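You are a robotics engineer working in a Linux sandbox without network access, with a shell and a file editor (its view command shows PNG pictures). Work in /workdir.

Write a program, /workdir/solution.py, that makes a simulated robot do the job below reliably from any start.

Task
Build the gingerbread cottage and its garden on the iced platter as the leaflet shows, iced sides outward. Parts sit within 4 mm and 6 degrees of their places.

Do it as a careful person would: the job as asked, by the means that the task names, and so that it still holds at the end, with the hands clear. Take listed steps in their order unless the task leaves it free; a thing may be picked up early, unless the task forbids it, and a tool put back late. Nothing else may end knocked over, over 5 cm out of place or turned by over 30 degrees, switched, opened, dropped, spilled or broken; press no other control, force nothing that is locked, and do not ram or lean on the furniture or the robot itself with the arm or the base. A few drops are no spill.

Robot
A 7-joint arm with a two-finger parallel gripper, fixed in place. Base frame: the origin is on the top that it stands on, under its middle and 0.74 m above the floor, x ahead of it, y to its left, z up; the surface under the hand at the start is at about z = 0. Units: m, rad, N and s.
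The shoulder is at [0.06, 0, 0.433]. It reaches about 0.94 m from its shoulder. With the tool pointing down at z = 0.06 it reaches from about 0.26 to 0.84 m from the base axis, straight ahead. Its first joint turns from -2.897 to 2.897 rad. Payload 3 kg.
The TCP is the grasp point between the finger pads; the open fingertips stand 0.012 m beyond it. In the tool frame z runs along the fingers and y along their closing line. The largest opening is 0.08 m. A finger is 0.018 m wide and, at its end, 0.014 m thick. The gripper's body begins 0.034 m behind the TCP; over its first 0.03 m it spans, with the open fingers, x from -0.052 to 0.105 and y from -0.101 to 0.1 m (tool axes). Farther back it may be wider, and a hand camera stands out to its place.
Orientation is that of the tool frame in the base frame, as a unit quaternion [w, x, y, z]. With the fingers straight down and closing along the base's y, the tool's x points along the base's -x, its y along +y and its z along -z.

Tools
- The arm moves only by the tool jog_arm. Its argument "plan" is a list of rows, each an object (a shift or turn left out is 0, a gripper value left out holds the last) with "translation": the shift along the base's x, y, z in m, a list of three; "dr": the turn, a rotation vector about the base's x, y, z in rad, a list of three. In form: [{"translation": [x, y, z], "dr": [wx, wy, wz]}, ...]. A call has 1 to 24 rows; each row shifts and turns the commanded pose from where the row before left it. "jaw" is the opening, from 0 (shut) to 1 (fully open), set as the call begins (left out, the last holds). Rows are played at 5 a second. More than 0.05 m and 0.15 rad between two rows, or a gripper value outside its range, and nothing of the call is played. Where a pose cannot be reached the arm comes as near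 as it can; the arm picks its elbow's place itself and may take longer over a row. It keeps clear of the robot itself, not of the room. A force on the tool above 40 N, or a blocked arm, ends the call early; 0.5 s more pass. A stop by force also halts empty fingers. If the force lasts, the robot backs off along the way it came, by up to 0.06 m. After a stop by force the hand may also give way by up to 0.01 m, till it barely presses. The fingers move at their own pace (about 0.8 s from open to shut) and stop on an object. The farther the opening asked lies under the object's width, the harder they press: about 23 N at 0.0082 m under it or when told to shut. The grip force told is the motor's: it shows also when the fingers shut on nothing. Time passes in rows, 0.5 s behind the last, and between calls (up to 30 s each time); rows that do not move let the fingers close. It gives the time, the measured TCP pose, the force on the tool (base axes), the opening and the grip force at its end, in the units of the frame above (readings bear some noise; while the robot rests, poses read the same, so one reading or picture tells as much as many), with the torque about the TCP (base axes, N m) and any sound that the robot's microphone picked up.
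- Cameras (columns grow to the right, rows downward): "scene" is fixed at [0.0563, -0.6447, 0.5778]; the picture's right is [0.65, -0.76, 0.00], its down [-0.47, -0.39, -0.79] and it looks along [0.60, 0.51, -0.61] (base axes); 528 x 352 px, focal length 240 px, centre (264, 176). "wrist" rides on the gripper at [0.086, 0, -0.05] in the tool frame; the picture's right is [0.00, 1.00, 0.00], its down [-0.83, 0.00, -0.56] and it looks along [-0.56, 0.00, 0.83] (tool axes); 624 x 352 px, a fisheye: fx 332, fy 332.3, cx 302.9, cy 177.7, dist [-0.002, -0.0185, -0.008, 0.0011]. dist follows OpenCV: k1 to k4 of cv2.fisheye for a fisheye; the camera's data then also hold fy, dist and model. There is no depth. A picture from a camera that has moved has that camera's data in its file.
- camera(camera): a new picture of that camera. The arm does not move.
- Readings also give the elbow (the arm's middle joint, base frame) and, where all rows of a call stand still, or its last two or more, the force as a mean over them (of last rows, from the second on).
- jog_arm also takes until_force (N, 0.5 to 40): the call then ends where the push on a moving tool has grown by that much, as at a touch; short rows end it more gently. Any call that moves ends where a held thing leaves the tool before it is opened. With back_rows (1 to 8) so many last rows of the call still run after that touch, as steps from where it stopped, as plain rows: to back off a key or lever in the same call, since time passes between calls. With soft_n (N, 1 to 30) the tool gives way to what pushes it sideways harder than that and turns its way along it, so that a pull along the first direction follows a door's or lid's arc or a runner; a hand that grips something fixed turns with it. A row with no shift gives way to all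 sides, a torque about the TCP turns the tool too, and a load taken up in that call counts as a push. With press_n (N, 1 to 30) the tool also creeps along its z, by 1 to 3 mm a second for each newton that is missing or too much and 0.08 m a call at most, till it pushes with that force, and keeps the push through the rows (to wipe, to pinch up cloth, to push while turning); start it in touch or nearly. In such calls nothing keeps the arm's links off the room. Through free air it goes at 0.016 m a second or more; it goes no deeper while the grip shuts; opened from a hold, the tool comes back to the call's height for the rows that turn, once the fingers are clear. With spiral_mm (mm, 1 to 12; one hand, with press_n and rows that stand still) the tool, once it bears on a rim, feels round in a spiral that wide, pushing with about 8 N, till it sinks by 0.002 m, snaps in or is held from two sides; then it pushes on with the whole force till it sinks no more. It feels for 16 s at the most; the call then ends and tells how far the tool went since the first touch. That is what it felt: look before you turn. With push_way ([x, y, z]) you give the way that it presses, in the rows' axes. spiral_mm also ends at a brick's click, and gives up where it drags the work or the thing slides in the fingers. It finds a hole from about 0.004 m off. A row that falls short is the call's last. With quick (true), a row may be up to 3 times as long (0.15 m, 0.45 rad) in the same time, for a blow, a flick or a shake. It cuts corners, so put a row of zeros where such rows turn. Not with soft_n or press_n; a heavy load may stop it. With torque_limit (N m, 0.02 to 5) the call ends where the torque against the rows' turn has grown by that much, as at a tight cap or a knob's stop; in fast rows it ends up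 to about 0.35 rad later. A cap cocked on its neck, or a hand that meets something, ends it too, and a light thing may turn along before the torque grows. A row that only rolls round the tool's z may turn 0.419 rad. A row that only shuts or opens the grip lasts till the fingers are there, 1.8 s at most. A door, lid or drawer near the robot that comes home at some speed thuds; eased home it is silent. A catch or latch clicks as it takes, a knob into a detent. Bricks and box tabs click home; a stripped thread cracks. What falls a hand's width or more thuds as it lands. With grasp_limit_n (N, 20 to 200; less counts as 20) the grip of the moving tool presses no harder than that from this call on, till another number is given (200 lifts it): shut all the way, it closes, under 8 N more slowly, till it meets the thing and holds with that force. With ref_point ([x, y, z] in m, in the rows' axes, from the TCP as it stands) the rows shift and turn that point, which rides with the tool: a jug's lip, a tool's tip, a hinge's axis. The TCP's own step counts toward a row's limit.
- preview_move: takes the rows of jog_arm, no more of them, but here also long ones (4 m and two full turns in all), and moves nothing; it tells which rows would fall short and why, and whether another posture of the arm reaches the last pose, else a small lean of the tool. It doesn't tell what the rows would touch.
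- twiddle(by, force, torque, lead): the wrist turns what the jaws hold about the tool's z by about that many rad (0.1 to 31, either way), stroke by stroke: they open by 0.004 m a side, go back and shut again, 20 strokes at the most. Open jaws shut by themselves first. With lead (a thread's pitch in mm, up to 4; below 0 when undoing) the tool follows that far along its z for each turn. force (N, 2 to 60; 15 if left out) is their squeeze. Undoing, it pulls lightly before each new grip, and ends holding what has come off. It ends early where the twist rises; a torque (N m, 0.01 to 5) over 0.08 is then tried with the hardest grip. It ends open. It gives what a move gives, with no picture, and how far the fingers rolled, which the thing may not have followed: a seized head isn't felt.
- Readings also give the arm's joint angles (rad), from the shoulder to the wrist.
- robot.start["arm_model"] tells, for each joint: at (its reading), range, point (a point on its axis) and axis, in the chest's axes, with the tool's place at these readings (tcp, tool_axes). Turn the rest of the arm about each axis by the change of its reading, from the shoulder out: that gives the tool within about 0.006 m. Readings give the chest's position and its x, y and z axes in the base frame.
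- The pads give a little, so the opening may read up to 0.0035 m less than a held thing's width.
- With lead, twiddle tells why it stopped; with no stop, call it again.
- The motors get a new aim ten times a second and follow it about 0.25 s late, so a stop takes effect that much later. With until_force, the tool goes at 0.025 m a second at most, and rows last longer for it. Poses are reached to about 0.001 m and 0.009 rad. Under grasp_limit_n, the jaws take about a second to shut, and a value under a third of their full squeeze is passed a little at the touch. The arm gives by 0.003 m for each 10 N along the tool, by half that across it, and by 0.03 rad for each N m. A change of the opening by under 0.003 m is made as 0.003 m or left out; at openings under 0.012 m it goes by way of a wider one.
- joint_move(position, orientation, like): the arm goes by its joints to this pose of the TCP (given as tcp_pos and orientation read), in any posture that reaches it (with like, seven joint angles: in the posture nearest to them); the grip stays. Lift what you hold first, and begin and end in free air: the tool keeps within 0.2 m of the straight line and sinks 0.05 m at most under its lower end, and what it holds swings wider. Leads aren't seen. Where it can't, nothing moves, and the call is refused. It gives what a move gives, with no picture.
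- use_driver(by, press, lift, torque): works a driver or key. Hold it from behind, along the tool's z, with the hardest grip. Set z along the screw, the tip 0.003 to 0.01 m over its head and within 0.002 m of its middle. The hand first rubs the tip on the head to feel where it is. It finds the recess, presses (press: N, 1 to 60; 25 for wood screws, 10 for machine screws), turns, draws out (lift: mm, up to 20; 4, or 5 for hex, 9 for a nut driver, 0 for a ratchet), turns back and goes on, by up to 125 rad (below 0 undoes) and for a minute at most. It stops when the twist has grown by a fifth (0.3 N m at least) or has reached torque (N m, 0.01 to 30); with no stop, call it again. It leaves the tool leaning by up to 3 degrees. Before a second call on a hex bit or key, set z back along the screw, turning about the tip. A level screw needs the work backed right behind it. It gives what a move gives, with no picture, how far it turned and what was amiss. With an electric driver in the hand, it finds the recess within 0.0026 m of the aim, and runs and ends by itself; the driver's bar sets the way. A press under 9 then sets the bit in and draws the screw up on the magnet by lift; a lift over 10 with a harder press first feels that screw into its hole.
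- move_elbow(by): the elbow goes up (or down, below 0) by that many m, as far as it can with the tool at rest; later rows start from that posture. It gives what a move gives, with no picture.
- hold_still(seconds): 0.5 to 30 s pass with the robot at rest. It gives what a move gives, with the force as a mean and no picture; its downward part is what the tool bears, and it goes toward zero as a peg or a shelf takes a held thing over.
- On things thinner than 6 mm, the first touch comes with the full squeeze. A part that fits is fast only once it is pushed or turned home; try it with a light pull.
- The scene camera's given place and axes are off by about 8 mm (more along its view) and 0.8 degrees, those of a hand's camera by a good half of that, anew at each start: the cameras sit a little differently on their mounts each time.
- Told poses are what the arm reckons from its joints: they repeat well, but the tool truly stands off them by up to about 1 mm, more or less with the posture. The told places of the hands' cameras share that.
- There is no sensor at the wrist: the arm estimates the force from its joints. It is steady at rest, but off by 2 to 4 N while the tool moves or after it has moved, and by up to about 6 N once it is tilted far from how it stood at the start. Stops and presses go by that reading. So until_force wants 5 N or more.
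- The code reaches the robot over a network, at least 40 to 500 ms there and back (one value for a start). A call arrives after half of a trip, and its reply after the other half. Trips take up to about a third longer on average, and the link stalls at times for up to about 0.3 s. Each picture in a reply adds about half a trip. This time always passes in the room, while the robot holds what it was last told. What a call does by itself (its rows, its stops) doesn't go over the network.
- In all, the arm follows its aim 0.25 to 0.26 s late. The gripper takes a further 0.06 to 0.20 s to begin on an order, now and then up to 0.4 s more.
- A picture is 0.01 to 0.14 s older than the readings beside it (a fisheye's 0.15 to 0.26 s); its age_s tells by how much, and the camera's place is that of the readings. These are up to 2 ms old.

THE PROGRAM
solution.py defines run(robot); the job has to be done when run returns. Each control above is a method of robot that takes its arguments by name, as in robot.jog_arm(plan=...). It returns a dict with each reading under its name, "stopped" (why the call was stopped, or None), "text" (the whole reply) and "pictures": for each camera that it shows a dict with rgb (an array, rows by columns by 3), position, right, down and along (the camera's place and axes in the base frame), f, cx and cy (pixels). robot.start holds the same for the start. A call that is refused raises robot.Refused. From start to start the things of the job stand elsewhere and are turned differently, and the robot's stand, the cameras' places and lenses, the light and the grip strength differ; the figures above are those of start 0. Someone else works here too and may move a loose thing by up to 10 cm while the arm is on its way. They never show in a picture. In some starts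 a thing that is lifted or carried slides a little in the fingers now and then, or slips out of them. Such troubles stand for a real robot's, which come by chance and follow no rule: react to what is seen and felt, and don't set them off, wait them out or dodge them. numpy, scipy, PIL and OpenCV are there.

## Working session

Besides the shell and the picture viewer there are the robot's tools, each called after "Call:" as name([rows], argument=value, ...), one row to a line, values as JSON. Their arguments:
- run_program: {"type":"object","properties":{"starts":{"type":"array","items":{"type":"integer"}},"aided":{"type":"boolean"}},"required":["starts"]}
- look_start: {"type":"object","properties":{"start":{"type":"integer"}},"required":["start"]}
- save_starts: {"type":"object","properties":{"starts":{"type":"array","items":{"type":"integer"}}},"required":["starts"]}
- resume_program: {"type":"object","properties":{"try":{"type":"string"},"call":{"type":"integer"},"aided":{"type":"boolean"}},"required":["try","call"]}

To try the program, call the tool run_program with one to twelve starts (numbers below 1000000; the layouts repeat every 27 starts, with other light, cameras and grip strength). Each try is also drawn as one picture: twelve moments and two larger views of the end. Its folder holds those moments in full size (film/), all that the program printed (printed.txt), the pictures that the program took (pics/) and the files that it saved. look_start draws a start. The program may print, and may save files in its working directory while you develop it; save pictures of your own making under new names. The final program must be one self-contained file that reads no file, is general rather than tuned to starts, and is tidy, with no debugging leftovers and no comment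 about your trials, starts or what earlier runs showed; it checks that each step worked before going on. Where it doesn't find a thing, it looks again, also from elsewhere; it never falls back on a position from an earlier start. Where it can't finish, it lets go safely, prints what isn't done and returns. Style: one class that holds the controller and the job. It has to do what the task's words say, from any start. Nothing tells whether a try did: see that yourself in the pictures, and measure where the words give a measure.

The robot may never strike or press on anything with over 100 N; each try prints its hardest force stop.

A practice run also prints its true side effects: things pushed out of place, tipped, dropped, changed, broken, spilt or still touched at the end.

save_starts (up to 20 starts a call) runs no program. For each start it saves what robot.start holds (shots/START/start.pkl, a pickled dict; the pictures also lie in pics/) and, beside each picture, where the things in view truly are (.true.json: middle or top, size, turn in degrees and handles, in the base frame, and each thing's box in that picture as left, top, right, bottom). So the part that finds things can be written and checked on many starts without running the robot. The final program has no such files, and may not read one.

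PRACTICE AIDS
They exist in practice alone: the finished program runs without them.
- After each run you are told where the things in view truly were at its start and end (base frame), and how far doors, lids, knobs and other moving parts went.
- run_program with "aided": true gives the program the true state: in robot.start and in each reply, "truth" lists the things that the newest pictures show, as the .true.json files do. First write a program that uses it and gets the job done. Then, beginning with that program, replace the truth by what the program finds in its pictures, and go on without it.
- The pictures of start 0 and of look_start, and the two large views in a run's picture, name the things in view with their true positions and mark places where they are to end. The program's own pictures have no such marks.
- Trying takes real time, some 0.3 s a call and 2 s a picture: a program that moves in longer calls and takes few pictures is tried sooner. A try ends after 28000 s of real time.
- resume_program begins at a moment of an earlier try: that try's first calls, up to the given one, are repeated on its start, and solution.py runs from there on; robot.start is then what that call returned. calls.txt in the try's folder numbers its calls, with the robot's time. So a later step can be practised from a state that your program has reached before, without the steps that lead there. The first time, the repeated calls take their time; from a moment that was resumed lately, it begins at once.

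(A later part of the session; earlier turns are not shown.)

```bash
cd /workdir; cat src/a_head.py src/b_cam.py src/c_kit.py
```

```text
"""Builds the gingerbread cottage and its garden on the iced platter.

Lengths are in mm, poses are 4 x 4 matrices in the base frame.  Every part is a union of
convex solids; the same model serves to find it in the hand camera's pictures, to keep the
hand clear of it and to check where it sits.  A part's frame has its origin in the middle of
its foot, x out of its iced face, y along its foot and z up.  The platter's frame has its
origin on the table under its middle, x toward the garden front and y along its long side.
"""
from collections import Counter
from contextlib import suppress
from functools import lru_cache
from itertools import combinations, islice, product

import cv2
import numpy as np
from scipy import ndimage
from scipy.optimize import least_squares
from scipy.spatial import ConvexHull
from scipy.spatial.transform import Rotation

inv = np.linalg.inv
norm = np.linalg.norm
FACE, UP = np.array([1.0, 0.0, 0.0]), np.array([0.0, 0.0, 1.0])


class Record:
    """A bundle of named values."""

    def __init__(self, **values):
        self.__dict__.update(values)


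def frame(x=0, y=0, z=0, yaw=0, pitch=0, roll=0):
    pose = np.eye(4)
    pose[:3, :3] = Rotation.from_euler("ZYX", [yaw, pitch, roll], degrees=True).as_matrix()
    pose[:3, 3] = x, y, z
    return pose


def carry_points(pose, points):
    return np.asarray(points) @ pose[:3, :3].T + pose[:3, 3]


def shifted(pose, shift):
    return frame(*shift) @ pose


def twist(step, about=(0, 0, 0)):
    """The motion by step (a shift and a rotation vector) about a point."""
    pose = np.eye(4)
    pose[:3, :3] = cv2.Rodrigues(np.array(step[3:], float))[0]
    pose[:3, 3] = step[:3] + np.asarray(about) - pose[:3, :3] @ about
    return pose


def turn_between(start, end):
    return Rotation.from_matrix(end[:3, :3] @ start[:3, :3].T).as_rotvec()


def motion(start, end):
    return np.r_[(end - start)[:3, 3], turn_between(start, end)]


def gap(first, second, at=(0, 0, 0)):
    """Distance (mm, at a point of the body) and angle (degrees) between two poses."""
    return (norm(carry_points(first, at) - carry_points(second, at)),
            np.degrees(norm(turn_between(first, second))))


def unit(vectors):
    return vectors / np.maximum(norm(vectors, axis=-1, keepdims=True), 1e-9)


# ---------------------------------------------------------------- shapes

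DOUGH, ICING, GREEN, YELLOW, PINK, WOOD, WALNUT, BOARD, OTHER, PALE = range(10)


def solid(corners, colour, step=2.5):
    """A convex solid: its planes, and points along its edges with the two faces that meet there."""
    hull = ConvexHull(corners)
    edges = []
    for i, neighbours in enumerate(hull.neighbors):
        for k, j in enumerate(neighbours):
            first, second = hull.equations[i, :3], hull.equations[j, :3]
            if i < j and first @ second < 0.9999:
                a, b = hull.points[np.delete(hull.simplices[i], k)]
                count = int(np.ceil(norm(b - a) / step))
                edges += [(a + (b - a) * (n + 0.5) / count, unit(b - a), first, second) for n in range(count)]
    centre = (hull.min_bound + hull.max_bound) / 2
    return Record(planes=np.unique(hull.equations.round(5), axis=0), edges=np.array(edges), colour=colour,
                  corners=hull.points[hull.vertices], low=hull.min_bound, high=hull.max_bound,
                  centre=centre, radius=norm(hull.points - centre, axis=1).max())


def box(xs, ys, zs, colour, step=4):
    return solid(list(product(xs, ys, zs)), colour, step)


def slab(outline, colour=DOUGH, half=4.0, bevel=0.8):
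    """A convex piece of a plate with bevelled edges, from its outline in (y, z)."""
    outline = np.array(outline, float)
    outline = outline[ConvexHull(outline).vertices]
    along = unit(np.roll(outline, -1, 0) - outline)
    after = along[:, ::-1] * [-1, 1]
    before = np.roll(after, 1, 0)
    inset = outline + bevel * (before + after) / (1 + (before * after).sum(1, keepdims=True))
    return solid([(side * x, y, z) for side in (-1, 1) for x, ring in ((half - bevel, outline), (half, inset))
                  for y, z in ring], colour)


def turned(profile, colour, at=(0, 0, 0), sides=16):
    """A solid of revolution about z, from (radius, z) pairs."""
    angles = np.arange(sides) * 2 * np.pi / sides
    return solid([(r * np.cos(a) + at[0], r * np.sin(a) + at[1], z + at[2]) for r, z in profile for a in angles], colour)


def mirrored(*outlines):
    return [slab([(side * y, z) for y, z in outline]) for outline in outlines for side in (-1, 1)]


def rectangle(y0, y1, z0, z1):
    return [(y0, z0), (y1, z0), (y1, z1), (y0, z1)]


def depth_inside(solids, points):
    """How deep points lie in a union of solids (below zero: about how far outside)."""
    return np.max([-(points @ s.planes[:, :3].T + s.planes[:, 3]).max(-1) for s in solids], axis=0)


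def shape(solids):
    edges = np.concatenate([s.edges for s in solids])
    colours = np.concatenate([np.full(len(s.edges), s.colour) for s in solids])
    corners = np.concatenate([s.corners for s in solids])
    low, high = corners.min(0), corners.max(0)
    cloud = np.r_[corners, edges[:, 0]]
    cloud = cloud[np.unique(np.round(cloud / 2), axis=0, return_index=True)[1]]
    return Record(solids=solids, edges=edges, colours=colours, corners=corners, cloud=cloud, low=low, high=high,
                  centre=(low + high) / 2, radius=norm(high - low) / 2)


def clearance(movers, obstacles, enough):
    """The least distance between two lists of bodies, up to enough."""
    for mover, obstacle in product(movers, obstacles):
        apart = norm(centre_of(mover) - centre_of(obstacle)) - mover.shape.radius - obstacle.shape.radius
        for one, other in ((mover, obstacle), (obstacle, mover)) if apart < enough else ():
            points = carry_points(inv(other.pose) @ one.pose, one.shape.cloud)
            points = points[((points > other.shape.low - enough) & (points < other.shape.high + enough)).all(1)]
            if len(points):
                low, high = points.min(0) - max(enough, 0), points.max(0) + max(enough, 0)
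                near = [s for s in other.shape.solids if (s.high > low).all() and (s.low < high).all()]
                enough = min(enough, -depth_inside(near, points).max()) if near else enough
    return enough


def centre_of(body):
    return carry_points(body.pose, body.shape.centre)


def gable(door):
    middle = [slab([(-35.3, 45), (35.3, 45), (35.3, 82.7), (0, 118), (-35.3, 82.7)])]
    sides = mirrored([(44.7, 0), (62, 0), (62, 56), (44.7, 73.3)], [(60, 51), (70.3, 61.3), (65, 66.6), (54.7, 56.3)])
    if door:
        return shape(middle + sides + mirrored(rectangle(13, 62, 0, 32), rectangle(13, 35.3, 0, 60),
                                               [(13, 34), (20, 34), (20, 50), (2, 50), (2, 45)]))
    return shape(middle + sides + [slab(rectangle(-62, 62, 0, 32)), slab(rectangle(-35.3, 35.3, 0, 60))])


def wall():
    return shape([slab(rectangle(-58, 58, 34, 66)), slab(rectangle(-33.3, 33.3, 0, 66))] + mirrored(rectangle(42.7, 58, 0, 66)))


def tree(forked):
    crown = [(28 * np.cos(a), 60 + 28 * np.sin(a)) for a in np.radians(np.linspace(-80.3, 80.3, 13))]
    sides = mirrored(crown[:-1] + [(7, 87), (4.7, 85)], rectangle(4.7, 12, 0, 45), [(4.7, 0), (22, 0), (22, 10), (12, 20), (4.7, 20)])
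    bridge = rectangle(-12, 12, 0, 43) if forked else [(-12, 45), (12, 45), (12, 84), (4.7, 87.6), (-4.7, 87.6), (-12, 84)]
    return shape(sides + [slab(bridge)])


def fence():
    pickets = [slab([(y - 7.5, 0), (y + 7.5, 0), (y + 7.5, 29.5), (y, 38.5), (y - 7.5, 29.5)]) for y in (-22.5, -7.5, 7.5, 22.5)]
    return shape(pickets + [slab(rectangle(-30, 30, 0, 29.5))])


HEAD = 55.0  # from a lollipop's tip to the middle of its head
RIM, PLAY = 12.0, 0.7  # how high its hole holds it, and how much wider that is than its stick


def lollipop(colour):
    head = [(13 * np.sin(a), HEAD + 13 * np.cos(a)) for a in np.radians(np.arange(0, 360, 45))]
    return shape([slab(head, colour, half=3.3), turned([(1.3, 0), (2.5, 3), (2.5, 45)], ICING)])


def candy_stick():
    angles = np.radians(np.arange(0, 360, 15))
    return shape([solid([(6 * np.sin(a), y, 6 + 6 * np.cos(a)) for y in (-60, 60) for a in angles], ICING)])


def rails(half):
    return shape([solid([(side * x, y, z) for y in (-half, half) for x, z in ((4.7, 0), (4.7, 10), (12.7, 10), (12.7, 0))],
                        WOOD) for side in (-1, 1)])


SOCKETS = [(-63, -45, 66.2), (13, -45, 66.2), (-40, 100, 26.1), (73, -95, 34.2), (73, 5, 34.2)]
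GUMDROPS = [(60, 75), (40, 118)]
BOARD_TOP, PLATTER_TOP = 12.0, 24.0
BEADS = np.array([(x + dx, y + end * (half - dy), 26.8) for x, y, half in SOCKETS for end in (-1, 1)
                  for dx, dy in [(side * 8.1, 6.5 + 4.3 * k) for side in (-1, 1) for k in range(3)]
                  + [(5.1 * k, 0) for k in (-1, 0, 1)]])


def platter():
    bead = [(3.65 * np.cos(a), 5.6 * np.sin(a)) for a in np.radians([-30, 0, 25, 50, 75])]
    return shape([box((-95, 95), (-140, 140), (BOARD_TOP, PLATTER_TOP), WALNUT)]
                 + [turned(bead, ICING, at, 10) for at in BEADS]
                 + [turned([(11, 24), (11, 38)], GREEN, (x, y, 0), 24) for x, y in GUMDROPS])


FINGERTIP = 12.0  # how far the fingers reach beyond the TCP


@lru_cache(maxsize=None)
def fingers(opening):
    return shape([solid([(x * wide, side * (opening / 2 + y), z) for x in (-1, 1)
                         for wide, thick, z in ((9, 14, FINGERTIP), (11, 24, -34)) for y in (0, thick)], OTHER)
                  for side in (-1, 1)])


PALM = shape([box(xs, (-half, half), zs, OTHER, 8) for xs, half, zs in (
    ((-26, 26), 101, (-64, -34)), ((-33, 33), 101, (-110, -64)), ((-52, 105), 13, (-64, -34)),
    ((60, 105), 35, (-90, -34)), ((-55, 70), 50, (-270, -64)))])
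ARM_LINK = shape([turned([(40, -55), (70, -20), (70, 20), (40, 55)], OTHER, sides=6)])
LEAFLET_ROOM = shape([solid([(x, y, z) for y in (-300, 350) for x, z in ((-137, 0), (-271, 268), (-420, 268), (-420, 0))],
                            OTHER, 15)])


# ---------------------------------------------------------------- pictures

def make_view(picture, mount):
    """A hand camera picture with its lens and its pose, corrected by the camera's mounting error."""
    u, _, v = np.linalg.svd(np.array([picture["right"], picture["down"], picture["along"]]).T)
    told = frame(*np.array(picture["position"]) * 1000)
    told[:3, :3] = u @ v
    return Record(told=told, pose=told @ mount, rgb=np.asarray(picture["rgb"]),
                  focal=np.array([picture["f"], picture.get("fy", picture["f"])]),
                  middle=np.array([picture["cx"], picture["cy"]]), lens=np.r_[np.array(picture["dist"])[::-1], 1])


def project(view, points):
    local = (points - view.pose[:3, 3]) @ view.pose[:3, :3]
    radius = np.maximum(np.hypot(local[..., 0], local[..., 1]), 1e-9)
    angle = np.minimum(np.arctan2(radius, local[..., 2]), 1.45)
    return local[..., :2] * (angle * np.polyval(view.lens, angle * angle) / radius)[..., None] * view.focal + view.middle


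def rays_of(view, pixels):
    flat = (pixels - view.middle) / view.focal
    angle = bent = norm(flat, axis=-1)
    for _ in range(6):
        angle = bent / np.polyval(view.lens, np.minimum(angle, 1.45) ** 2)
    return np.concatenate([unit(flat) * np.sin(angle)[..., None], np.cos(angle)[..., None]], -1) @ view.pose[:3, :3].T


def in_picture(view, pixels, border=3):
    return ((pixels > border) & (pixels < np.array(view.rgb.shape[1::-1]) - 1 - border)).all(-1)


def read(image, pixels):
    return ndimage.map_coordinates(image, [pixels[..., 1], pixels[..., 0]], float, order=1, mode="nearest")


def cast(eye, rays, bodies):
    """Distance to, body index of and colour of what each ray meets first."""
    depth, owner, colour = np.full(len(rays), np.inf), np.full(len(rays), -1), np.full(len(rays), OTHER)

    def passing(origin, directions, ball):
        toward = ball.centre - origin
        return np.flatnonzero(directions @ toward > np.sqrt(toward @ toward - ball.radius ** 2)
                              if norm(toward) > ball.radius else np.ones(len(directions), bool))

    for index, body in enumerate(bodies):
        origin, local = carry_points(inv(body.pose), eye), rays @ body.pose[:3, :3]
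        near = passing(origin, local, body.shape)
        local = local[near]
        for piece in body.shape.solids if len(near) else []:
            some = passing(origin, local, piece)
            if len(some):
                rate = local[some] @ piece.planes[:, :3].T
                reach = -(piece.planes[:, :3] @ origin + piece.planes[:, 3]) / np.where(rate == 0, 1e-12, rate)
                enter, leave = np.where(rate < 0, reach, 0).max(1), np.where(rate >= 0, reach, np.inf).min(1)
                hit = (enter < leave) & (enter < depth[near[some]])
                which = near[some[hit]]
                depth[which], owner[which], colour[which] = enter[hit], index, piece.colour
    return depth, owner, colour


def render(view, bodies, step=2):
    """What the model expects at every step-th pixel."""
    rows, columns = view.rgb.shape[:2]
    pixels = np.stack(np.meshgrid(np.arange(0, columns, step), np.arange(0, rows, step)), -1)
    layers = cast(view.pose[:3, 3], rays_of(view, pixels.reshape(-1, 2)), bodies)
    return [layer.reshape(pixels.shape[:2]) for layer in layers]


def ramp(value, low, high):
    return np.clip((value - low) / (high - low), 0, 1)


def classify(view, board_colour):
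    """Adds to a view how much each pixel looks like each colour of the kit, judged against the board.

    BOARD and PALE tell dough and icing from the board by hue alone, which also holds in the shade;
    WALNUT tells dough from the dark platter by brightness too, which also holds where it gleams.
    """
    view.tone = (cv2.GaussianBlur(np.float32(view.rgb), (0, 0), 0.7) + 2) / np.float32(board_colour + 2)
    red, blue = (np.log(view.tone[..., k] / view.tone[..., 1]) for k in (0, 2))
    green = ramp(-red, 0.02, 0.2) * ramp(-blue, 0.1, 0.35)
    foliage = np.minimum(cv2.dilate(green, np.ones((7, 7))), ramp(-blue, 0.15, 0.35))
    view.like = {BOARD: np.maximum(ramp(red, 0.08, 0.33), foliage), PALE: ramp(red + blue, 0.05, 0.22), GREEN: green,
                 DOUGH: np.maximum(ramp(red, 0.46, 0.58) * ramp(-blue, 0.18, 0.38), foliage),
                 ICING: ramp(-red, -0.45, -0.3) * ramp(np.log(view.tone[..., 2]), -0.5, 0.7),
                 YELLOW: ramp(-blue, 0.5, 0.85) * ramp(-red, -0.56, -0.46) * ramp(red, 0.1, 0.25),
                 PINK: ramp(red, 0.45, 0.65) * ramp(blue, 0.12, 0.3)}
    view.like[WALNUT] = view.like[DOUGH] / 2 + 1.4 * ramp(np.log(view.tone[..., 0]), -1.6, 0.6)
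    return view


def outline_of(view, body, bodies):
    """The body's silhouette points that stand out against what lies behind them."""
    eye = view.pose[:3, 3]
    edges = body.shape.edges @ body.pose[:3, :3].T
    sight = edges[:, 0] + body.pose[:3, 3] - eye
    keep = ((edges[:, 2] * sight).sum(1) * (edges[:, 3] * sight).sum(1) < 0) & (body.shape.colours < WOOD)
    edges, sight, colours = edges[keep], sight[keep], body.shape.colours[keep]
    normal = np.cross(edges[:, 1], unit(sight))
    keep = (norm(normal, axis=1) > 0.25) & in_picture(view, project(view, eye + sight))
    edges, sight, colours, normal = edges[keep], sight[keep], colours[keep], unit(normal[keep])
    normal *= np.sign((normal * (edges[:, 2] + edges[:, 3])).sum(1))[:, None]
    distance = norm(sight, axis=1)
    aside = normal * distance[:, None] / view.focal[0]
    depth, _, colour = cast(eye, unit(np.r_[sight - 0.3 * aside, sight + 2 * aside]), bodies)
    depth, behind = depth.reshape(2, -1), colour.reshape(2, -1)[1]
    keep = (depth[0] > distance - 10) & (depth[1] > distance - 0.5) & (behind != colours)
    colours = np.select([(colours == DOUGH) & np.isin(behind, (BOARD, WALNUT)), (colours == ICING) & (behind == BOARD)], [behind, PALE], colours)
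    return eye + sight[keep], normal[keep], edges[keep, 1], colours[keep]


def match_outline(view, body, bodies, reach):
    """Looks for the silhouette in the picture, up to reach pixels across it."""
    points, normal, tangent, colours = outline_of(view, body, bodies)
    pixels = project(view, points)
    across = unit(project(view, points + 0.1 * tangent) - pixels)[:, ::-1] * [1, -1]
    scale = ((project(view, points + 0.1 * normal) - pixels) * across).sum(1) / 0.1
    across, scale = across * np.sign(scale)[:, None], abs(scale)
    steps = np.arange(-reach - 2, reach + 2.01, 0.5)
    lines = pixels[:, None] + steps[:, None] * across[:, None]
    like = np.zeros(lines.shape[:2])
    for colour in np.unique(colours):
        like[colours == colour] = read(view.like[colour], lines[colours == colour])
    tone = np.stack([read(view.tone[..., k], lines) for k in range(3)], -1)
    drop = np.clip(like[:, :-6] - like[:, 6:], 0, 1)
    sharp = norm(tone[:, 2:-4] - tone[:, 4:-2], axis=-1) * np.minimum(drop, 0.4)
    steps = steps[3:-3]
    best = np.clip((drop * np.sqrt(sharp) * np.exp(-0.5 * (steps / reach) ** 2)).argmax(1), 2, len(steps) - 3)
    rows = np.arange(len(best))
    best = np.clip(best - 2 + sharp[rows[:, None], best[:, None] + np.arange(-2, 3)].argmax(1), 1, len(steps) - 2)
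    a, b, c = (sharp[rows, best + k] for k in (-1, 0, 1))
    offset = steps[best] + np.clip(0.25 * (a - c) / np.minimum(a - 2 * b + c, -1e-9), -0.5, 0.5)
    found = (drop[rows, best] > 0.25) & (b >= a) & (b >= c)
    return Record(points=points[found], normal=normal[found], scale=scale[found], offset=offset[found],
                  expected=len(points), all=pixels)


def hand_in(view):
    return Record(shape=view.fingers, pose=view.pose @ view.to_tool)


def fit(views, free, scenery, reaches=(6, 4, 3, 2), drift=(1.0, 0.002)):
    """Moves the free bodies till their silhouettes lie on the pictures' edges.

    free lists (body, slack): the body may give by about slack (mm and rad along its own axes).
    Each view may give by drift, as the arm's told pose is a little off.  Notes in each body how
    many of its silhouette points should show, and how many and what share of them then lie on an edge.
    """
    first_view = 6 * len(free)
    slack = np.concatenate([give for _, give in free] + [np.repeat(drift, 3)] * len(views))
    total = np.zeros(len(slack))
    for reach in reaches:
        rows, offsets = [], []
        for k, view in enumerate(views):
            bodies = scenery + [body for body, _ in free] + [hand_in(view)]
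            for i, (body, _) in enumerate(free):
                seen = match_outline(view, body, bodies, reach)
                pull = seen.normal * seen.scale[:, None]

                def moving(axes, about):
                    return np.c_[pull @ axes, np.cross(seen.points - about, pull) @ axes]

                row = np.zeros((len(pull), len(slack)))
                row[:, 6 * i:6 * i + 6] = moving(body.pose[:3, :3], centre_of(body))
                row[:, first_view + 6 * k:first_view + 6 * k + 6] = -moving(view.pose[:3, :3], view.pose[:3, 3])
                rows.append(row)
                offsets.append(seen.offset)
        rows, offsets = np.concatenate(rows) * slack, np.concatenate(offsets)
        step = np.zeros(len(slack))
        for spread in np.geomspace(reach, max(0.6, reach / 5), 8):
            weighted = rows.T / (1 + ((offsets - rows @ step) / spread) ** 2) ** 2 / 2
            step = np.linalg.solve(weighted @ rows + np.eye(len(slack)), weighted @ offsets - total)
        total += step
        step = (step * slack).reshape(-1, 6)
        for (body, _), move in zip(free, step):
            body.pose = body.pose @ twist(move, body.shape.centre)
        for view, move in zip(views, step[len(free):]):
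            view.pose = view.pose @ twist(move)
    for body, _ in free:
        seen = [match_outline(view, body, scenery + [b for b, _ in free] + [hand_in(view)], 3) for view in views]
        body.matched, body.expected = sum((abs(s.offset) < 1.2).sum() for s in seen), sum(s.expected for s in seen)
        body.share = body.matched / max(1, body.expected)


# ---------------------------------------------------------------- the kit and the leaflet's steps

def grip(at, along, closing, width, cost=0.0):
    """A way to hold a part: the tool's pose in the part's frame, the width between the pads, and how poor a way it is."""
    pose = frame(*at)
    pose[:3, :3] = np.array([np.cross(closing, along), closing, along]).T
    return Record(pose=pose, width=width, by_faces=abs(closing[0]) > 0.9, cost=cost)


def in_plane(degrees):
    """The direction in a part's plane that leans so far from straight down."""
    return np.array([0, np.sin(np.radians(degrees)), -np.cos(np.radians(degrees))])


def kind(body_shape, spots, count=1, thick=8, colour=DOUGH, two_faced=True, rack=None, rolls=(0,)):
    """A kind of part.  spots are the (y, z, lean of the fingers) at which its faces are best taken;
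    rolls are the turns in its own plane at which it stands in a rack."""
    grips = [grip((0, mirror * y, z), in_plane(mirror * lean), (side, 0, 0), thick)
             for y, z, lean in spots for mirror in ((1, -1) if y or lean else (1,)) for side in (1, -1)]
    return Record(shape=body_shape, grips=grips, count=count, thick=thick, colour=colour, two_faced=two_faced, rack=rack, rolls=rolls)


GABLE_SPOTS = [(0, 92, 0), (0, 98, 20), (-10, 90, 40), (-25, 70, 65)]
TREE_SPOTS = [(-16, 64, 0), (-16, 72, 0), (-16, 72, 15), (-16, 72, 30), (-16, 68, 50)]
LOLLIPOP_SPOTS = [(0, 57, lean) for lean in (0, 15, 25, 35, 50)]
LONG_RACK, SHORT_RACK = rails(56), rails(26)
HOLDER = shape([turned([(10, 0), (10, 16)], WOOD)])
KINDS = {
    "door gable": kind(gable(True), GABLE_SPOTS, two_faced=False, rack=LONG_RACK, rolls=(0, 97.7, -97.7, 141.7, -141.7)),
    "heart gable": kind(gable(False), GABLE_SPOTS, two_faced=False, rack=LONG_RACK, rolls=(0, 97.7, -97.7, 141.7, -141.7)),
    "wall": kind(wall(), [(0, 45, 0), (0, 58.5, 0), (0, 60, 0), (0, 60, 20), (-50, 55, 45), (-50, 50, 65)],
                 2, two_faced=False, rack=LONG_RACK, rolls=(0, 90, -90, 180)),
    "roof": kind(shape([slab(rectangle(-60, 60, 0, 81))]),
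                 [(0, 58, 0), (0, 66, 0), (0, 73, 0), (0, 73, 20), (-59, 55, 42), (-59, 55, 55), (-59, 45, 70)],
                 2, two_faced=False, rack=LONG_RACK, rolls=(0, 90, -90, 180)),
    "candy stick": kind(candy_stick(), [(0, 13.5, 0), (0, 14.5, 15), (0, 15.5, 30)], thick=12, colour=ICING),
    "forked tree": kind(tree(True), TREE_SPOTS, rack=SHORT_RACK, rolls=(0, 95.7, -95.7)),
    "arched tree": kind(tree(False), TREE_SPOTS, rack=SHORT_RACK, rolls=(0, 95.7, -95.7)),
    "fence": kind(fence(), [(0, 25, 0), (-8, 30, 15), (-22, 33, 28), (-20, 29, 40), (-20, 27, 50), (-20, 27, 60)],
                  2, rack=SHORT_RACK, rolls=(0, 90, -90, 180)),
    "yellow lollipop": kind(lollipop(YELLOW), LOLLIPOP_SPOTS, thick=6.6, colour=YELLOW, rack=HOLDER),
    "pink lollipop": kind(lollipop(PINK), LOLLIPOP_SPOTS, thick=6.6, colour=PINK, rack=HOLDER),
}
LOOK_ALIKES = [{"door gable", "heart gable"}, {"forked tree", "arched tree"}]


def face_grips(sort, toward, outline):
    """Grips on a part's two faces, with the fingers pointing that way in its plane."""
    across = np.cross(FACE, toward)
    ahead, aside = outline @ toward, outline @ across
    pad = np.array([a * toward + b * across for a, b in product((2, 6, 10), (-5, 0, 5))])
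    for offset, bite in product(sort.shape.centre @ across + np.arange(-55, 56, 11), (20, 9, -1.5, -4)):
        line = ahead[abs(aside - offset) < 5]
        at = (line.min(initial=999) + bite) * toward + offset * across
        if (depth_inside(sort.shape.solids, at + pad) > 0).mean() > 0.6:
            cost = 1 + norm(at - sort.shape.centre) / 80 + (20 - bite) / 30
            yield from (grip(at, toward, side * FACE, sort.thick, cost) for side in (1, -1))


def rim_grips(sort, toward, outline):
    """Grips across a part's rim where the pads meet it squarely, with the fingers leaning that way from over a face."""
    across = np.cross(FACE, toward)
    ahead, aside, last = outline @ toward, outline @ across, -np.inf
    for offset in np.arange(ahead.min() + 5, ahead.max() - 5):
        strip, middle = (aside[abs(ahead - offset) < half] for half in (9.7, 2))
        if offset > last + 5 and np.ptp(strip) < min(72, np.ptp(middle) + 1):
            at, last = offset * toward + (strip.min() + strip.max()) / 2 * across, offset
            flat = min(np.ptp(aside[abs(ahead - offset - step) < 2]) for step in (-5, 5)) / np.ptp(strip)
            cost = 3 + norm(at - sort.shape.centre) / 40 + 2 * (1 - flat) + (np.ptp(strip) < 8)
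            for lean, out, depth in product(np.radians((0, 20, 35, 45, 55)), (FACE, -FACE), (3.2, 1.6)):
                along, forward = toward * np.sin(lean) - out * np.cos(lean), toward * np.cos(lean) + out * np.sin(lean)
                tip = at - depth * out + 9 * forward * (lean > 0)
                yield from (grip(tip - FINGERTIP * along, along, side * across, np.ptp(strip), cost + (depth < 2)) for side in (1, -1))


@lru_cache(maxsize=None)
def grips_of(name):
    """Every way to hold a kind of part, the best ones first."""
    sort = KINDS[name]
    outline = np.r_[sort.shape.corners, sort.shape.edges[:, 0]]
    makers = (face_grips,) if name == "candy stick" else (face_grips, rim_grips)
    grips = [hold for make, lean in product(makers, range(0, 360, 15)) for hold in make(sort, in_plane(lean), outline)
             if depth_inside(PALM.solids, carry_points(inv(hold.pose), sort.shape.cloud[::5])).max() < -3]
    return sort.grips + sorted(grips, key=lambda hold: hold.cost)


def rolled_upright(stick):
    """The pose of a round stick, rolled about its length till its z points up."""
    pose, across = np.eye(4), unit(np.cross(stick.pose[:3, 1], UP))
    pose[:3] = np.array([across, stick.pose[:3, 1], np.cross(across, stick.pose[:3, 1]), centre_of(stick)]).T
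    return pose @ frame(*-stick.shape.centre)


def place(name, pose, depth, way=UP, above=(0, 0, 0)):
    """Where a part belongs.  It comes in against way, is guided for the last depth mm,
    and first lands by above (in its own axes) off its place."""
    return Record(name=name, pose=pose, depth=depth, way=np.array(way), above=np.array(above), holds={})


def roof_place(side):
    pose = frame(-25, -45 + side * 60.8, 86.8, yaw=90 * side, pitch=-45)
    return place("roof", pose, 10, pose[:3, 0], (0, 0, 3))


LEAFLET = [
    place("door gable", frame(13, -45, PLATTER_TOP), 9),
    place("heart gable", frame(-63, -45, PLATTER_TOP, yaw=180), 9),
    place("wall", frame(-25, -5, PLATTER_TOP, yaw=90), 83),
    place("wall", frame(-25, -85, PLATTER_TOP, yaw=-90), 83),
    roof_place(-1),
    roof_place(1),
    place("candy stick", frame(-25, -45, 144, yaw=90), 8),
    place("forked tree", frame(-40, 100, PLATTER_TOP), 9),
    place("arched tree", frame(-40, 100, PLATTER_TOP, yaw=90), 88),
    place("fence", frame(73, 5, PLATTER_TOP), 9),
    place("fence", frame(73, -95, PLATTER_TOP), 9),
    place("yellow lollipop", frame(*GUMDROPS[0], PLATTER_TOP), 14),
    place("pink lollipop", frame(*GUMDROPS[1], PLATTER_TOP), 14),
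]
```

```bash
cd /workdir; cat src/c_search.py; sed -n 1,330p src/d_class.py
```

```text
# ---------------------------------------------------------------- searching

def spot_platter(view):
    """The platter's rough pose from the pattern of its icing beads, and how well that fits."""
    cell, count, half = 4.0, 150, 42
    white = np.float32(view.rgb.min(-1)) + 2
    white = ramp(cv2.GaussianBlur(white, (0, 0), 1) / cv2.GaussianBlur(white, (0, 0), 10), 1.2, 2).astype(np.float32)
    steps = np.arange(-count, count + 1) * cell
    xs, ys = np.meshgrid(steps + view.pose[0, 3], steps + view.pose[1, 3], indexing="ij")
    pixels = project(view, np.stack([xs, ys, np.full_like(xs, 29)], -1))
    top_view = cv2.GaussianBlur((read(white, pixels) * in_picture(view, pixels)).astype(np.float32), (0, 0), 1)
    best = (0, None)
    for yaw in range(0, 360, 2):
        pattern = np.zeros((2 * half + 1, 2 * half + 1), np.float32)
        np.add.at(pattern, tuple((np.round(carry_points(frame(yaw=yaw), BEADS)[:, :2] / cell).astype(int) + half).T), 1)
        pattern = cv2.GaussianBlur(pattern, (0, 0), 1.2)
        score = cv2.matchTemplate(top_view, pattern, cv2.TM_CCOEFF_NORMED)
        score *= cv2.matchTemplate(top_view, pattern, cv2.TM_CCORR) > 0.1 * pattern.sum()
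        i, j = np.unravel_index(score.argmax(), score.shape)
        if score[i, j] > best[0]:
            best = (score[i, j], frame(xs[i + half, j + half], ys[i + half, j + half], 0, yaw))
    return best


def board_colour_in(view, platter_pose):
    beside = [(x, y, BOARD_TOP) for x in range(-80, 81, 10) for y in (-160, 160)] + [(115, y, BOARD_TOP) for y in range(-130, 131, 10)]
    pixels = project(view, carry_points(platter_pose, beside))
    return np.array([np.median(read(view.rgb[..., k], pixels[in_picture(view, pixels)])) for k in range(3)])


def colour_masks(view):
    """Which pixels may show a part of each colour."""
    red = np.log(view.tone[..., 0] / view.tone[..., 1])
    dough = view.like[DOUGH] > 0.3
    dough |= ndimage.binary_closing(dough, np.ones((9, 9))) & (view.like[BOARD] > 0.5)
    white = (view.like[PALE] > 0.4) & (view.tone[..., 2] > 0.6) & (red < 0.27)
    masks = {DOUGH: dough, ICING: white, YELLOW: view.like[YELLOW] > 0.3, PINK: view.like[PINK] > 0.3}
    return {colour: cv2.dilate(cv2.morphologyEx(mask.astype(np.uint8), cv2.MORPH_CLOSE, np.ones((5, 5))), np.ones((2, 2)))
            for colour, mask in masks.items()}


def carve(views, known, leaflet, corner, size, cell=3.0):
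    """For each colour, the cells of a box that look so from all sides and are not explained by known bodies."""
    counts = np.ceil(np.array(size) / cell).astype(int)
    points = carry_points(np.float32(corner), np.indices(counts, np.float32).reshape(3, -1).T * cell)
    colours = (DOUGH, ICING, YELLOW, PINK)
    misses, fresh = np.zeros((2, len(colours), len(points)), np.int8)
    for view in views:
        depth, owner, shown = render(view, known + [hand_in(view)])
        backed = (owner >= 0) & (render(view, [leaflet])[0] > depth)
        depth = ndimage.minimum_filter(depth, 3)
        masks = colour_masks(view)
        explained = [ndimage.binary_dilation(np.isin(shown, (colour, GREEN)) | ~backed, iterations=2) for colour in colours]
        for alive in np.array_split(np.flatnonzero((misses < 2).any(0)), 16):
            pixels = project(view, points[alive])
            alive, (us, vs) = alive[in_picture(view, pixels)], np.round(pixels[in_picture(view, pixels)]).astype(int).T
            seen = norm(points[alive] - view.pose[:3, 3], axis=1) < depth[vs // 2, us // 2] + 2
            for k, colour in enumerate(colours):
                misses[k, alive] += seen & (masks[colour][vs, us] == 0)
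                fresh[k, alive] += seen & (masks[colour][vs, us] > 0) & ~explained[k][vs // 2, us // 2]
    full = np.float32((misses == 0) & (fresh >= 2)) + np.float32((misses == 1) & (fresh >= 4)) / 2
    grids = [np.pad(grid.reshape(counts)[1:-2, 1:-2, 1:-2], (1, 2)) for grid in full]
    return Record(corner=corner, cell=cell, grids=dict(zip(colours, grids)))


@lru_cache(maxsize=None)
def probes(name):
    """Points in a part's middle plane: inside it, with their colours, and just outside its outline."""
    body = KINDS[name].shape
    step = 2 if len(body.solids) < 3 and KINDS[name].colour != DOUGH else 3
    points = np.array([(0, y, z) for y in np.arange(-78, 79, step) for z in np.arange(-9, 129, step)], float)
    depths = np.array([depth_inside([s], points) for s in body.solids])
    inside, outside = np.flatnonzero(depths.max(0) > 1.5), np.flatnonzero((depths.max(0) < -2.5) & (depths.max(0) > -7))
    outside = outside[points[outside, 2] > 10] if KINDS[name].rack else outside
    inside, outside = (np.random.default_rng(0).permutation(some)[:110] for some in (inside, outside))
    return points[inside], np.array([s.colour for s in body.solids])[depths.argmax(0)[inside]], points[outside]


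def seek(name, hull, upright, rng, tried=()):
    """The pose in which a part fills the carved cells best, other than the tried ones: a random search that narrows down."""
    inside, colours, outside = probes(name)
    main, centre = KINDS[name].colour, KINDS[name].shape.centre
    grids = {colour: ndimage.uniform_filter(hull.grids[colour], 2, origin=-1) for colour in np.unique(colours)}
    cells = np.argwhere(hull.grids[main] == 1) * hull.cell
    if not len(cells):
        return 0, None

    def filled(colour, points):
        index = (points / hull.cell).astype(int)
        return grids[colour][tuple(np.clip(index[..., k], 0, grids[colour].shape[k] - 1) for k in range(3))].mean(1)

    def rate(turns, places):
        at = lambda points: np.einsum("nij,pj->npi", turns, points - centre, optimize=True) + places[:, None]
        score = np.mean([filled(c, at(inside[colours == c])) for c in grids], axis=0) - filled(main, at(outside))
        for pose in (inv(hull.corner) @ pose for pose in tried):
            alike = (abs(turns[:, :, 0] @ pose[:3, 0]) > 0.95) & (turns[:, :, 2] @ pose[:3, 2] > 0.95)
            score[alike & (norm(places - carry_points(pose, centre), axis=1) < 20)] = -1
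        return score

    count, free = 20000, not upright
    angles = np.c_[rng.uniform(0, 360, count), rng.choice([0, 90, -90, 45, -45], count) + rng.normal(0, 15, count),
                   rng.choice([0, 0, 0, 45, -45, 90, -90, 180], count)]
    turns = Rotation.from_euler("ZYX", angles * (1, free, free), degrees=True)
    places = cells[rng.integers(len(cells), size=count)] - turns.apply(rng.choice(inside[colours == main], count) - centre)
    in_rack = upright and KINDS[name].rack is not None
    if in_rack:
        places[:, 2] = centre[2] + BOARD_TOP
    for spread in np.geomspace(6, 0.7, 12):
        scores = np.concatenate([rate(turns[i:i + 2000].as_matrix(), places[i:i + 2000]) for i in range(0, len(places), 2000)])
        order = np.argsort(-scores)
        distinct = order[np.sort(np.unique(np.round(places[order] / (4 * spread)), axis=0, return_index=True)[1])]
        parents = np.repeat(distinct[:50], 40)
        noise = rng.normal(0, spread, (len(parents), 6)) * [1, 1, not in_rack, free, free, 1]
        noise[::40] = 0
        turns = Rotation.from_rotvec(noise[:, 3:] / KINDS[name].shape.radius) * turns[parents]
        places = places[parents] + noise[:, :3]
    pose = frame(*places[0])
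    pose[:3, :3] = turns[0].as_matrix()
    return scores.max(), hull.corner @ pose @ frame(*-centre)


def erase(hull, body, margin):
    for grid in hull.grids.values():
        cells = np.argwhere(grid > 0)
        near = depth_inside(body.shape.solids, carry_points(inv(body.pose) @ hull.corner, cells * hull.cell)) > -margin
        grid[tuple(cells[near].T)] = 0


def iced_side(part, views, bodies):
    """+1 or -1: which face of a part shows the thin white lines."""
    inside = np.array(list(product([0], np.arange(-55, 56, 2.0), np.arange(14, 112, 2.0))))
    inside = inside[depth_inside(part.shape.solids, inside) > 3.5]
    samples = {1: [], -1: []}
    for view, side in product(views, samples):
        sight = carry_points(part.pose, inside + [4.5 * side, 0, 0]) - view.pose[:3, 3]
        pixels = project(view, view.pose[:3, 3] + sight)
        clear = cast(view.pose[:3, 3], unit(sight), bodies + [hand_in(view)])[0] > norm(sight, axis=1)
        clear &= in_picture(view, pixels) & (unit(sight) @ part.pose[:3, 0] * side < -0.2)
        blue = view.tone[..., 2]
        samples[side] += list(read(blue / cv2.morphologyEx(blue, cv2.MORPH_OPEN, np.ones((7, 7))), pixels[clear]) > 2.2)
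    white = {side: (np.sum(found) + 0.03 * 100) / (len(found) + 100) for side, found in samples.items()}
    return 1 if white[1] >= white[-1] else -1


# ---------------------------------------------------------------- the controller and the job

class Dropped(Exception):
    """The held part has left the fingers."""


class Stuck(Exception):
    """A move or a grip did not work out; the step may be tried again."""


FIXED = np.zeros(6)
LOOSE = np.array([4, 4, 4, 0.07, 0.07, 0.07])
TRIES = 16  # actions that one step of the leaflet may take
PATIENCE = 4  # how often the same trouble may come up in one step
BACK = 45.0  # how far the hand draws back to be clear of a part
SAG = 16.0  # room kept under a carried part, in case it slides in the fingers
COMFORT = 520.0  # distance from the shoulder's axis at which the hand turns most freely


def slack_of(part, upright):
    return LOOSE * (1, 1, 0.02 if upright and KINDS[part.name].rack else 1, not upright, not upright, 1)


class CottageBuilder:
    def __init__(self, robot):
        self.robot = robot
        self.rng = np.random.default_rng(0)
        self.mount = np.eye(4)  # the hand camera's true pose in its told frame
        self.offset = np.zeros(3)  # from the tool's told place to where the camera's told place puts it
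        self.arm_error = np.eye(4)  # takes the told pose of the tool to its true one, hereabouts
        self.platter = self.leaflet = self.held = self.board_colour = None
        self.furniture, self.racks, self.parts = [], [], []
        start, model = robot.start, robot.start["arm_model"]
        chest = frame(*np.array(start["chest position"]) * 1000)
        chest[:3, :3] = np.array(start["chest axes"]).T
        self.home_joints, self.limits = np.array(model["at"]), np.array(model["range"])
        self.pivots = carry_points(chest, np.array(model["point"]) * 1000)
        self.axes = unit(np.array(model["axis"]) @ chest[:3, :3].T)
        self.crosses = np.array([np.cross(np.eye(3), axis) for axis in self.axes])
        self.home_tool = frame(*np.array(model["tcp"]) * 1000)
        self.home_tool[:3, :3] = np.array(model["tool_axes"]).T
        self.home_tool = chest @ self.home_tool
        self.note(start)
        self.camera_to_tool = inv(make_view(start["pictures"]["wrist"], self.mount).told) @ self.told

    # ------------------------------------------------------------ the arm's geometry

    def forward(self, joints):
        """The tool's pose, and a point on and the direction of each joint's axis."""
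        angles = (joints - self.home_joints)[:, None, None]
        turns = np.eye(3) + np.sin(angles) * self.crosses + (1 - np.cos(angles)) * self.crosses @ self.crosses
        link, points, axes = np.eye(4), np.empty((7, 3)), np.empty((7, 3))
        for i in range(7):
            points[i], axes[i] = link[:3, :3] @ self.pivots[i] + link[:3, 3], link[:3, :3] @ self.axes[i]
            link[:3, :3] = link[:3, :3] @ turns[i]
            link[:3, 3] = points[i] - link[:3, :3] @ self.pivots[i]
        return link @ self.home_tool, points, axes

    def inverse(self, pose, joints):
        """Joint angles near the given ones for a pose, and how far they keep from their limits (rad)."""
        low, high = self.limits.T
        for count in range(60):
            tool, points, axes = self.forward(joints)
            error = np.r_[(pose[:3, 3] - tool[:3, 3]) / 1000, 0.3 * cv2.Rodrigues(pose[:3, :3] @ tool[:3, :3].T)[0].ravel()]
            jacobian = np.r_[np.cross(axes, tool[:3, 3] - points).T / 1000, 0.3 * axes.T]
            pseudo = jacobian.T @ inv(jacobian @ jacobian.T + 1e-4 * np.eye(6))
            ease = -0.6 * ((2 * joints - low - high) / (high - low)) ** 7 - 0.1 * joints * (np.arange(7) == 2)
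            step = pseudo @ error + (ease - pseudo @ jacobian @ ease) * (count < 50)
            if abs(step).max() < 1e-3:
                break
            joints = np.clip(joints + step * min(1, 0.4 / abs(step).max()), low, high)
        elbow_bend = joints[3] - 0.47
        return joints, min((joints - low).min(), (high - joints).min(), elbow_bend) if norm(error) < 1e-3 else -1

    def posture(self, pose):
        heading = np.arctan2(pose[1, 3], pose[0, 3] - self.pivots[0, 0])
        return max((self.inverse(pose, np.array([heading, 0.3, 0, 2, 0, 0.8, roll])) for roll in (-2.6, -0.8, 1)),
                   key=lambda found: found[1])

    def reachable(self, pose, spare=0.08):
        joints, margin = self.posture(pose)
        return margin > spare and self.arm_room(joints) > 5

    # ------------------------------------------------------------ keeping clear

    def scenery(self, without=None):
        return self.furniture + self.racks + [p for p in self.parts if p.found and p is not self.held and p is not without]

    def obstacles(self, without=None):
        return self.scenery(without) + ([self.leaflet] if self.leaflet else [])

    def room(self, tool, enough, opening=None, without=None, laden=False):
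        """How far the hand at that pose (if laden, with what it holds) is from everything else, up to enough."""
        movers = [Record(shape=fingers(round(min(80, opening or self.opening))), pose=tool), Record(shape=PALM, pose=tool)]
        if laden and self.held:
            movers += [Record(shape=self.held.shape, pose=shifted(tool @ self.held.in_hand, -UP * sag)) for sag in (0, SAG)]
        return clearance(movers, self.obstacles(without), enough)

    def arm_room(self, joints):
        points = self.forward(joints)[1]
        links = [Record(shape=ARM_LINK, pose=frame(*(points[5] + (points[3] - points[5]) * k))) for k in (0, 0.25, 0.5)]
        return clearance(links, self.obstacles(), 20)

    def route(self, start, goal, spin=0.0):
        """Poses from start to goal, turning by about spin, and no higher than it takes to clear everything."""
        swing = Rotation.from_rotvec(turn_between(start, goal))
        yaw = 2 * np.arctan2(*swing.as_quat()[2:])
        yaw += 2 * np.pi * np.round((spin - yaw) / (2 * np.pi))
        lean = (Rotation.from_rotvec(-yaw * UP) * swing).as_rotvec()
        count = int(max(1, np.ceil(max(norm(goal[:2, 3] - start[:2, 3]) / 15, abs(yaw) / 0.12, norm(lean) / 0.1))))
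        margin = 12 if not self.held else 30 if self.held.slid else 9
        poses = []
        for share in np.linspace(0, 1, count + 1):
            pose = twist(np.r_[0, 0, 0, share * yaw * UP]) @ twist(np.r_[0, 0, 0, share * lean]) @ start
            pose[:3, 3] = np.r_[(start + share * (goal - start))[:2, 3], min(start[2, 3], goal[2, 3])]
            while (room := self.room(pose, margin, laden=True)) < margin:
                pose[2, 3] += max(3, margin - room)
            poses.append(pose)
        heights = ndimage.maximum_filter1d([pose[2, 3] for pose in poses], 3)
        heights[0], heights[-1] = max(heights[0], start[2, 3]), max(heights[-1], goal[2, 3])
        heights = np.minimum(np.maximum.accumulate(heights), np.maximum.accumulate(heights[::-1])[::-1])
        for pose, height in zip(poses, heights):
            pose[2, 3] = height
        return poses + [goal]

    # ------------------------------------------------------------ moving

    def note(self, reply):
        self.aim = self.told = frame(*np.array(reply["tcp_pos"]) * 1000 + self.offset)
        self.told[:3, :3] = Rotation.from_quat(np.roll(reply["orientation"], -1)).as_matrix()
        self.joints, self.opening, self.squeeze = np.array(reply["joint angles"]), reply["opening"] * 1000, reply["gripper_force"]

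    @property
    def tool(self):
        return self.arm_error @ self.told

    def grips(self, hold):
        return max(0.45 * hold.width, hold.width - 8) < self.opening < hold.width + 3.5 and self.squeeze > 0.8

    def act(self, control, **arguments):
        """Runs a control of the robot; tells whether it ran to its end."""
        try:
            reply = control(**arguments)
        except self.robot.Refused as refusal:
            raise Stuck(str(refusal)) from refusal
        self.note(reply)
        if self.held and not self.grips(self.held.grip):
            part, self.held = self.held, None
            back = (part.taken_from - self.tool)[:3, 3]
            part.pose, part.found = shifted(self.tool @ part.in_hand, back * min(1, 55 / norm(back))), False
            raise Dropped("it slipped from the fingers")
        return not reply["stopped"]

    def follow(self, poses, step=40, **options):
        """Takes the tool through the poses at up to step mm a row; tells whether nothing stopped it."""
        rows, aim = [], self.aim
        for pose in poses:
            pose = inv(self.arm_error) @ pose
            move = motion(aim, pose)
            if abs(move).max() > 1e-6:
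                count = int(np.ceil(max(norm(move[:3]) / step, norm(move[3:]) / min(0.14, step / 100))))
                rows += [{"translation": list(move[:3] / count / 1000), "dr": list(move[3:] / count)}] * count
            aim = pose
        rows += [{}] * (1 if rows else 3)
        if not all(self.act(self.robot.jog_arm, plan=rows[i:i + 24], **options) for i in range(0, len(rows), 24)):
            return False
        distance, angle = gap(self.told, aim)
        if distance < 1.5 and angle < 0.8:  # the joints' own play is not worth chasing in full
            self.aim = twist(0.6 * motion(self.told, aim), self.told[:3, 3]) @ self.told
        return True

    def set_jaws(self, opening):
        if abs(min(opening, 80) - self.opening) > 3:
            self.follow([], jaw=min(1.0, opening / 80))

    def slide_to(self, goal, spin=0.0):
        self.follow(self.route(self.tool, goal, spin), 20 if self.held else 40)
        distance, angle = gap(self.tool, goal)
        return distance < 5 and angle < 3

    def perch(self, pose, joints, height):
        """A pose well above the given one that the same posture reaches, and its joint angles."""
        pose = shifted(pose, UP * max(0, height - pose[2, 3]))
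        outward = pose[:2, 3] - self.pivots[0, :2]
        for radius in np.linspace(max(norm(outward), 330), COMFORT, 12):
            pose[:2, 3] = self.pivots[0, :2] + unit(outward) * radius
            found, margin = self.inverse(pose, joints)
            if margin > 0.06:
                break
        return pose, found

    def hop(self, joints, splits=3):
        """Goes to these joint angles, in shorter moves where a long one is refused."""
        pose = self.forward(joints)[0]
        try:
            self.act(self.robot.joint_move, position=list(pose[:3, 3] / 1000), like=list(joints),
                     orientation=list(np.roll(Rotation.from_matrix(pose[:3, :3]).as_quat(), 1)))
        except Stuck:
            if not splits:
                raise
            self.hop((self.joints + joints) / 2, splits - 1)
            self.hop(joints, splits - 1)

    def swing_to(self, goal, joints):
        """Goes up, changes the arm's posture by its joints and comes down at the goal."""
        for count, height in product((2, 3, 5), range(230, 520, 55)):
            (start, first), (_, last) = self.perch(self.tool, self.joints, height), self.perch(goal, joints, height)
            stops = [self.perch(self.forward(angles)[0], angles, height)[1] for angles in np.linspace(first, last, count)[1:-1]] + [last]
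            if all(self.room(self.forward(angles)[0], 35, laden=True) >= 35
                   for leg in zip([first] + stops, stops) for angles in np.linspace(*leg, 13)):
                if gap(self.tool, start)[0] > 5:
                    self.slide_to(start)
                for stop in stops:
                    self.hop(stop)
                break
        return self.slide_to(goal)

    def joints_for(self, goal):
        """Joint angles for a pose: near the present ones, unless another posture has much more to spare."""
        (joints, margin), (near, near_margin) = self.posture(goal), self.inverse(goal, self.joints)
        return near if near_margin > min(0.25, margin - 0.05) else joints

    def travel(self, goal):
        """Takes the hand to a pose in free air."""
        joints = self.joints_for(goal)
        change = joints - self.joints
        if (self.held or abs(change).max() < 0.8) and self.slide_to(goal, change[0] + change[2] - change[6]):
            return
        if not self.swing_to(goal, joints):
            raise Stuck("the hand did not get to where it should")

    # ------------------------------------------------------------ looking

    def look(self):
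        view = make_view(self.robot.camera(camera="wrist")["pictures"]["wrist"], self.mount)
        view.fingers, view.hand, view.to_tool = fingers(round(self.opening)), self.told, inv(view.pose) @ self.told
        return view if self.board_colour is None else classify(view, self.board_colour)

    def look_from(self, eye, target):
        """A picture of target from eye, or from as near to it as the arm gets."""
        outward = eye[:2] - self.pivots[0, :2]
        for pull in np.linspace(0, 1, 9):
            at = eye + np.r_[unit(outward) * (COMFORT - norm(outward)), 60] * pull
            along, options = unit(target - at), []
            for heading in np.radians([0, 90, 180, 270]):
                right = unit(np.cross(self.platter.pose[:3, :2] @ [np.cos(heading), np.sin(heading)], along))
                camera = frame(*at)
                camera[:3, :3] = np.array([right, np.cross(along, right), along]).T
                tool = camera @ self.camera_to_tool
                if tool[2, 2] < -0.72 and self.room(tool, 25) >= 25 and self.reachable(tool, 0.2):
                    options.append(tool)
            if options:
                with suppress(Stuck):
                    self.travel(min(options, key=lambda tool: norm(self.joints_for(tool) - self.joints)))
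                break
        return self.look()

    def on_platter(self, *point):
        return carry_points(self.platter.pose, point)

    def find_platter(self):
        """Looks down from several places till the platter's beads show."""
        self.follow([shifted(self.tool, UP * max(0, 400 - self.tool[2, 3]))], jaw=0.3)
        for radius, heading in product((500, 380, 620), (10, 45, -25, 80, -60)):
            self.travel(frame(yaw=heading) @ frame(radius, 0, 420, pitch=205))
            view = self.look()
            score, pose = spot_platter(view)
            if score > 0.35:
                colour = board_colour_in(view, pose)
                found = Record(shape=platter(), pose=pose)
                fit([classify(view, colour)], [(found, [8, 8, 8, 0.01, 0.01, 0.03])], [], (8, 5, 3, 2), (0, 0))
                if found.share > 0.4 and found.matched > 150:
                    self.platter, self.board_colour = found, colour
                    return
        raise Stuck("the iced platter was not found")

    def calibrate(self):
        """Finds how the camera sits on the hand, and the platter's exact pose, from views all round it."""
        rough = self.platter.pose
        rough = frame(*rough[:2, 3], 0, np.degrees(np.arctan2(rough[1, 0], rough[0, 0])))
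        self.furniture = [self.platter, Record(shape=shape([box((-120, 200), (-390, 390), (0, BOARD_TOP), BOARD, 8)]), pose=rough),
                          Record(shape=shape([box((-600, 210), (-600, 600), (-40, 0), OTHER, 50)]), pose=rough)]
        self.leaflet = Record(shape=LEAFLET_ROOM, pose=rough)
        beads, sightings, views = BEADS[::7], [], []
        for heading, lean, distance in ((0, 15, 270), (-90, 40, 220), (90, 40, 220), (180, 15, 220), (180, 45, 230)):
            camera = rough @ frame(10, 0, PLATTER_TOP, heading) @ frame(pitch=-lean) @ frame(z=distance, yaw=90, roll=180)
            if not self.reachable(camera @ self.camera_to_tool):
                continue
            self.travel(camera @ self.camera_to_tool)
            view, seen = self.look(), Record(shape=self.platter.shape, pose=rough)
            fit([view], [(seen, [8, 8, 8, 0.02, 0.02, 0.02])], [], (20, 14, 10, 6, 4, 3, 2, 2), (0, 0))
            if seen.share > 0.55:
                views.append(view)
                sightings.append(carry_points(inv(view.told) @ seen.pose, beads))
        if len(views) < 3:
            raise Stuck("the platter was not seen well enough")

        def misfit(x):
            where = carry_points(rough @ twist(x[6:]), beads)
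            return np.concatenate([(carry_points(view.told @ twist(x[:6]), seen) - where).ravel() / 2.5
                                   for view, seen in zip(views, sightings)]
                                  + [x / [5, 5, 5, 0.01, 0.01, 0.01, 50, 50, 0.5, 0.002, 0.002, 1]])

        x = least_squares(misfit, np.zeros(12), x_scale=np.repeat([1, 0.005, 1, 0.005], 3)).x
        self.mount = twist(x[:6])
        for body in self.furniture:
            body.pose = rough @ twist(x[6:])
        rows = np.concatenate([np.c_[view.hand[:3, :3], np.eye(3)] for view in views] + [0.3 * np.eye(6)[3:]])
        apart = np.concatenate([(view.told - view.hand)[:3, 3] for view in views] + [np.zeros(3)])
        self.offset = np.linalg.lstsq(rows, apart, rcond=None)[0][3:]
        self.aim = self.told = shifted(self.told, self.offset)
        for view in views:
            view.pose = view.told @ self.mount
            view.to_tool = inv(view.pose) @ shifted(view.hand, self.offset)
        self.board_colour = board_colour_in(views[0], self.platter.pose)
        return [classify(view, self.board_colour) for view in views]

    def views_round(self, x, y, turn=0):
        """Pictures of a spot (in the platter's frame) from above and from four sides."""
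        target = self.on_platter(x, y, 30)
        eyes = [frame(x, y, 0, turn) @ [dx, dy, z, 1] for dx, dy, z in
                ((-150, -60, 310), (-40, 130, 300), (0, 0, 340), (50, -130, 300), (160, 50, 280))]
        return [self.look_from(self.on_platter(*eye[:3]), target) for eye in eyes]

    def best_match(self, candidates, views, upright):
        """Fits (part, pose) candidates to the views; gives the part that matches best its pose, and returns it."""
        fits = []
        for part, part.pose in candidates:
```

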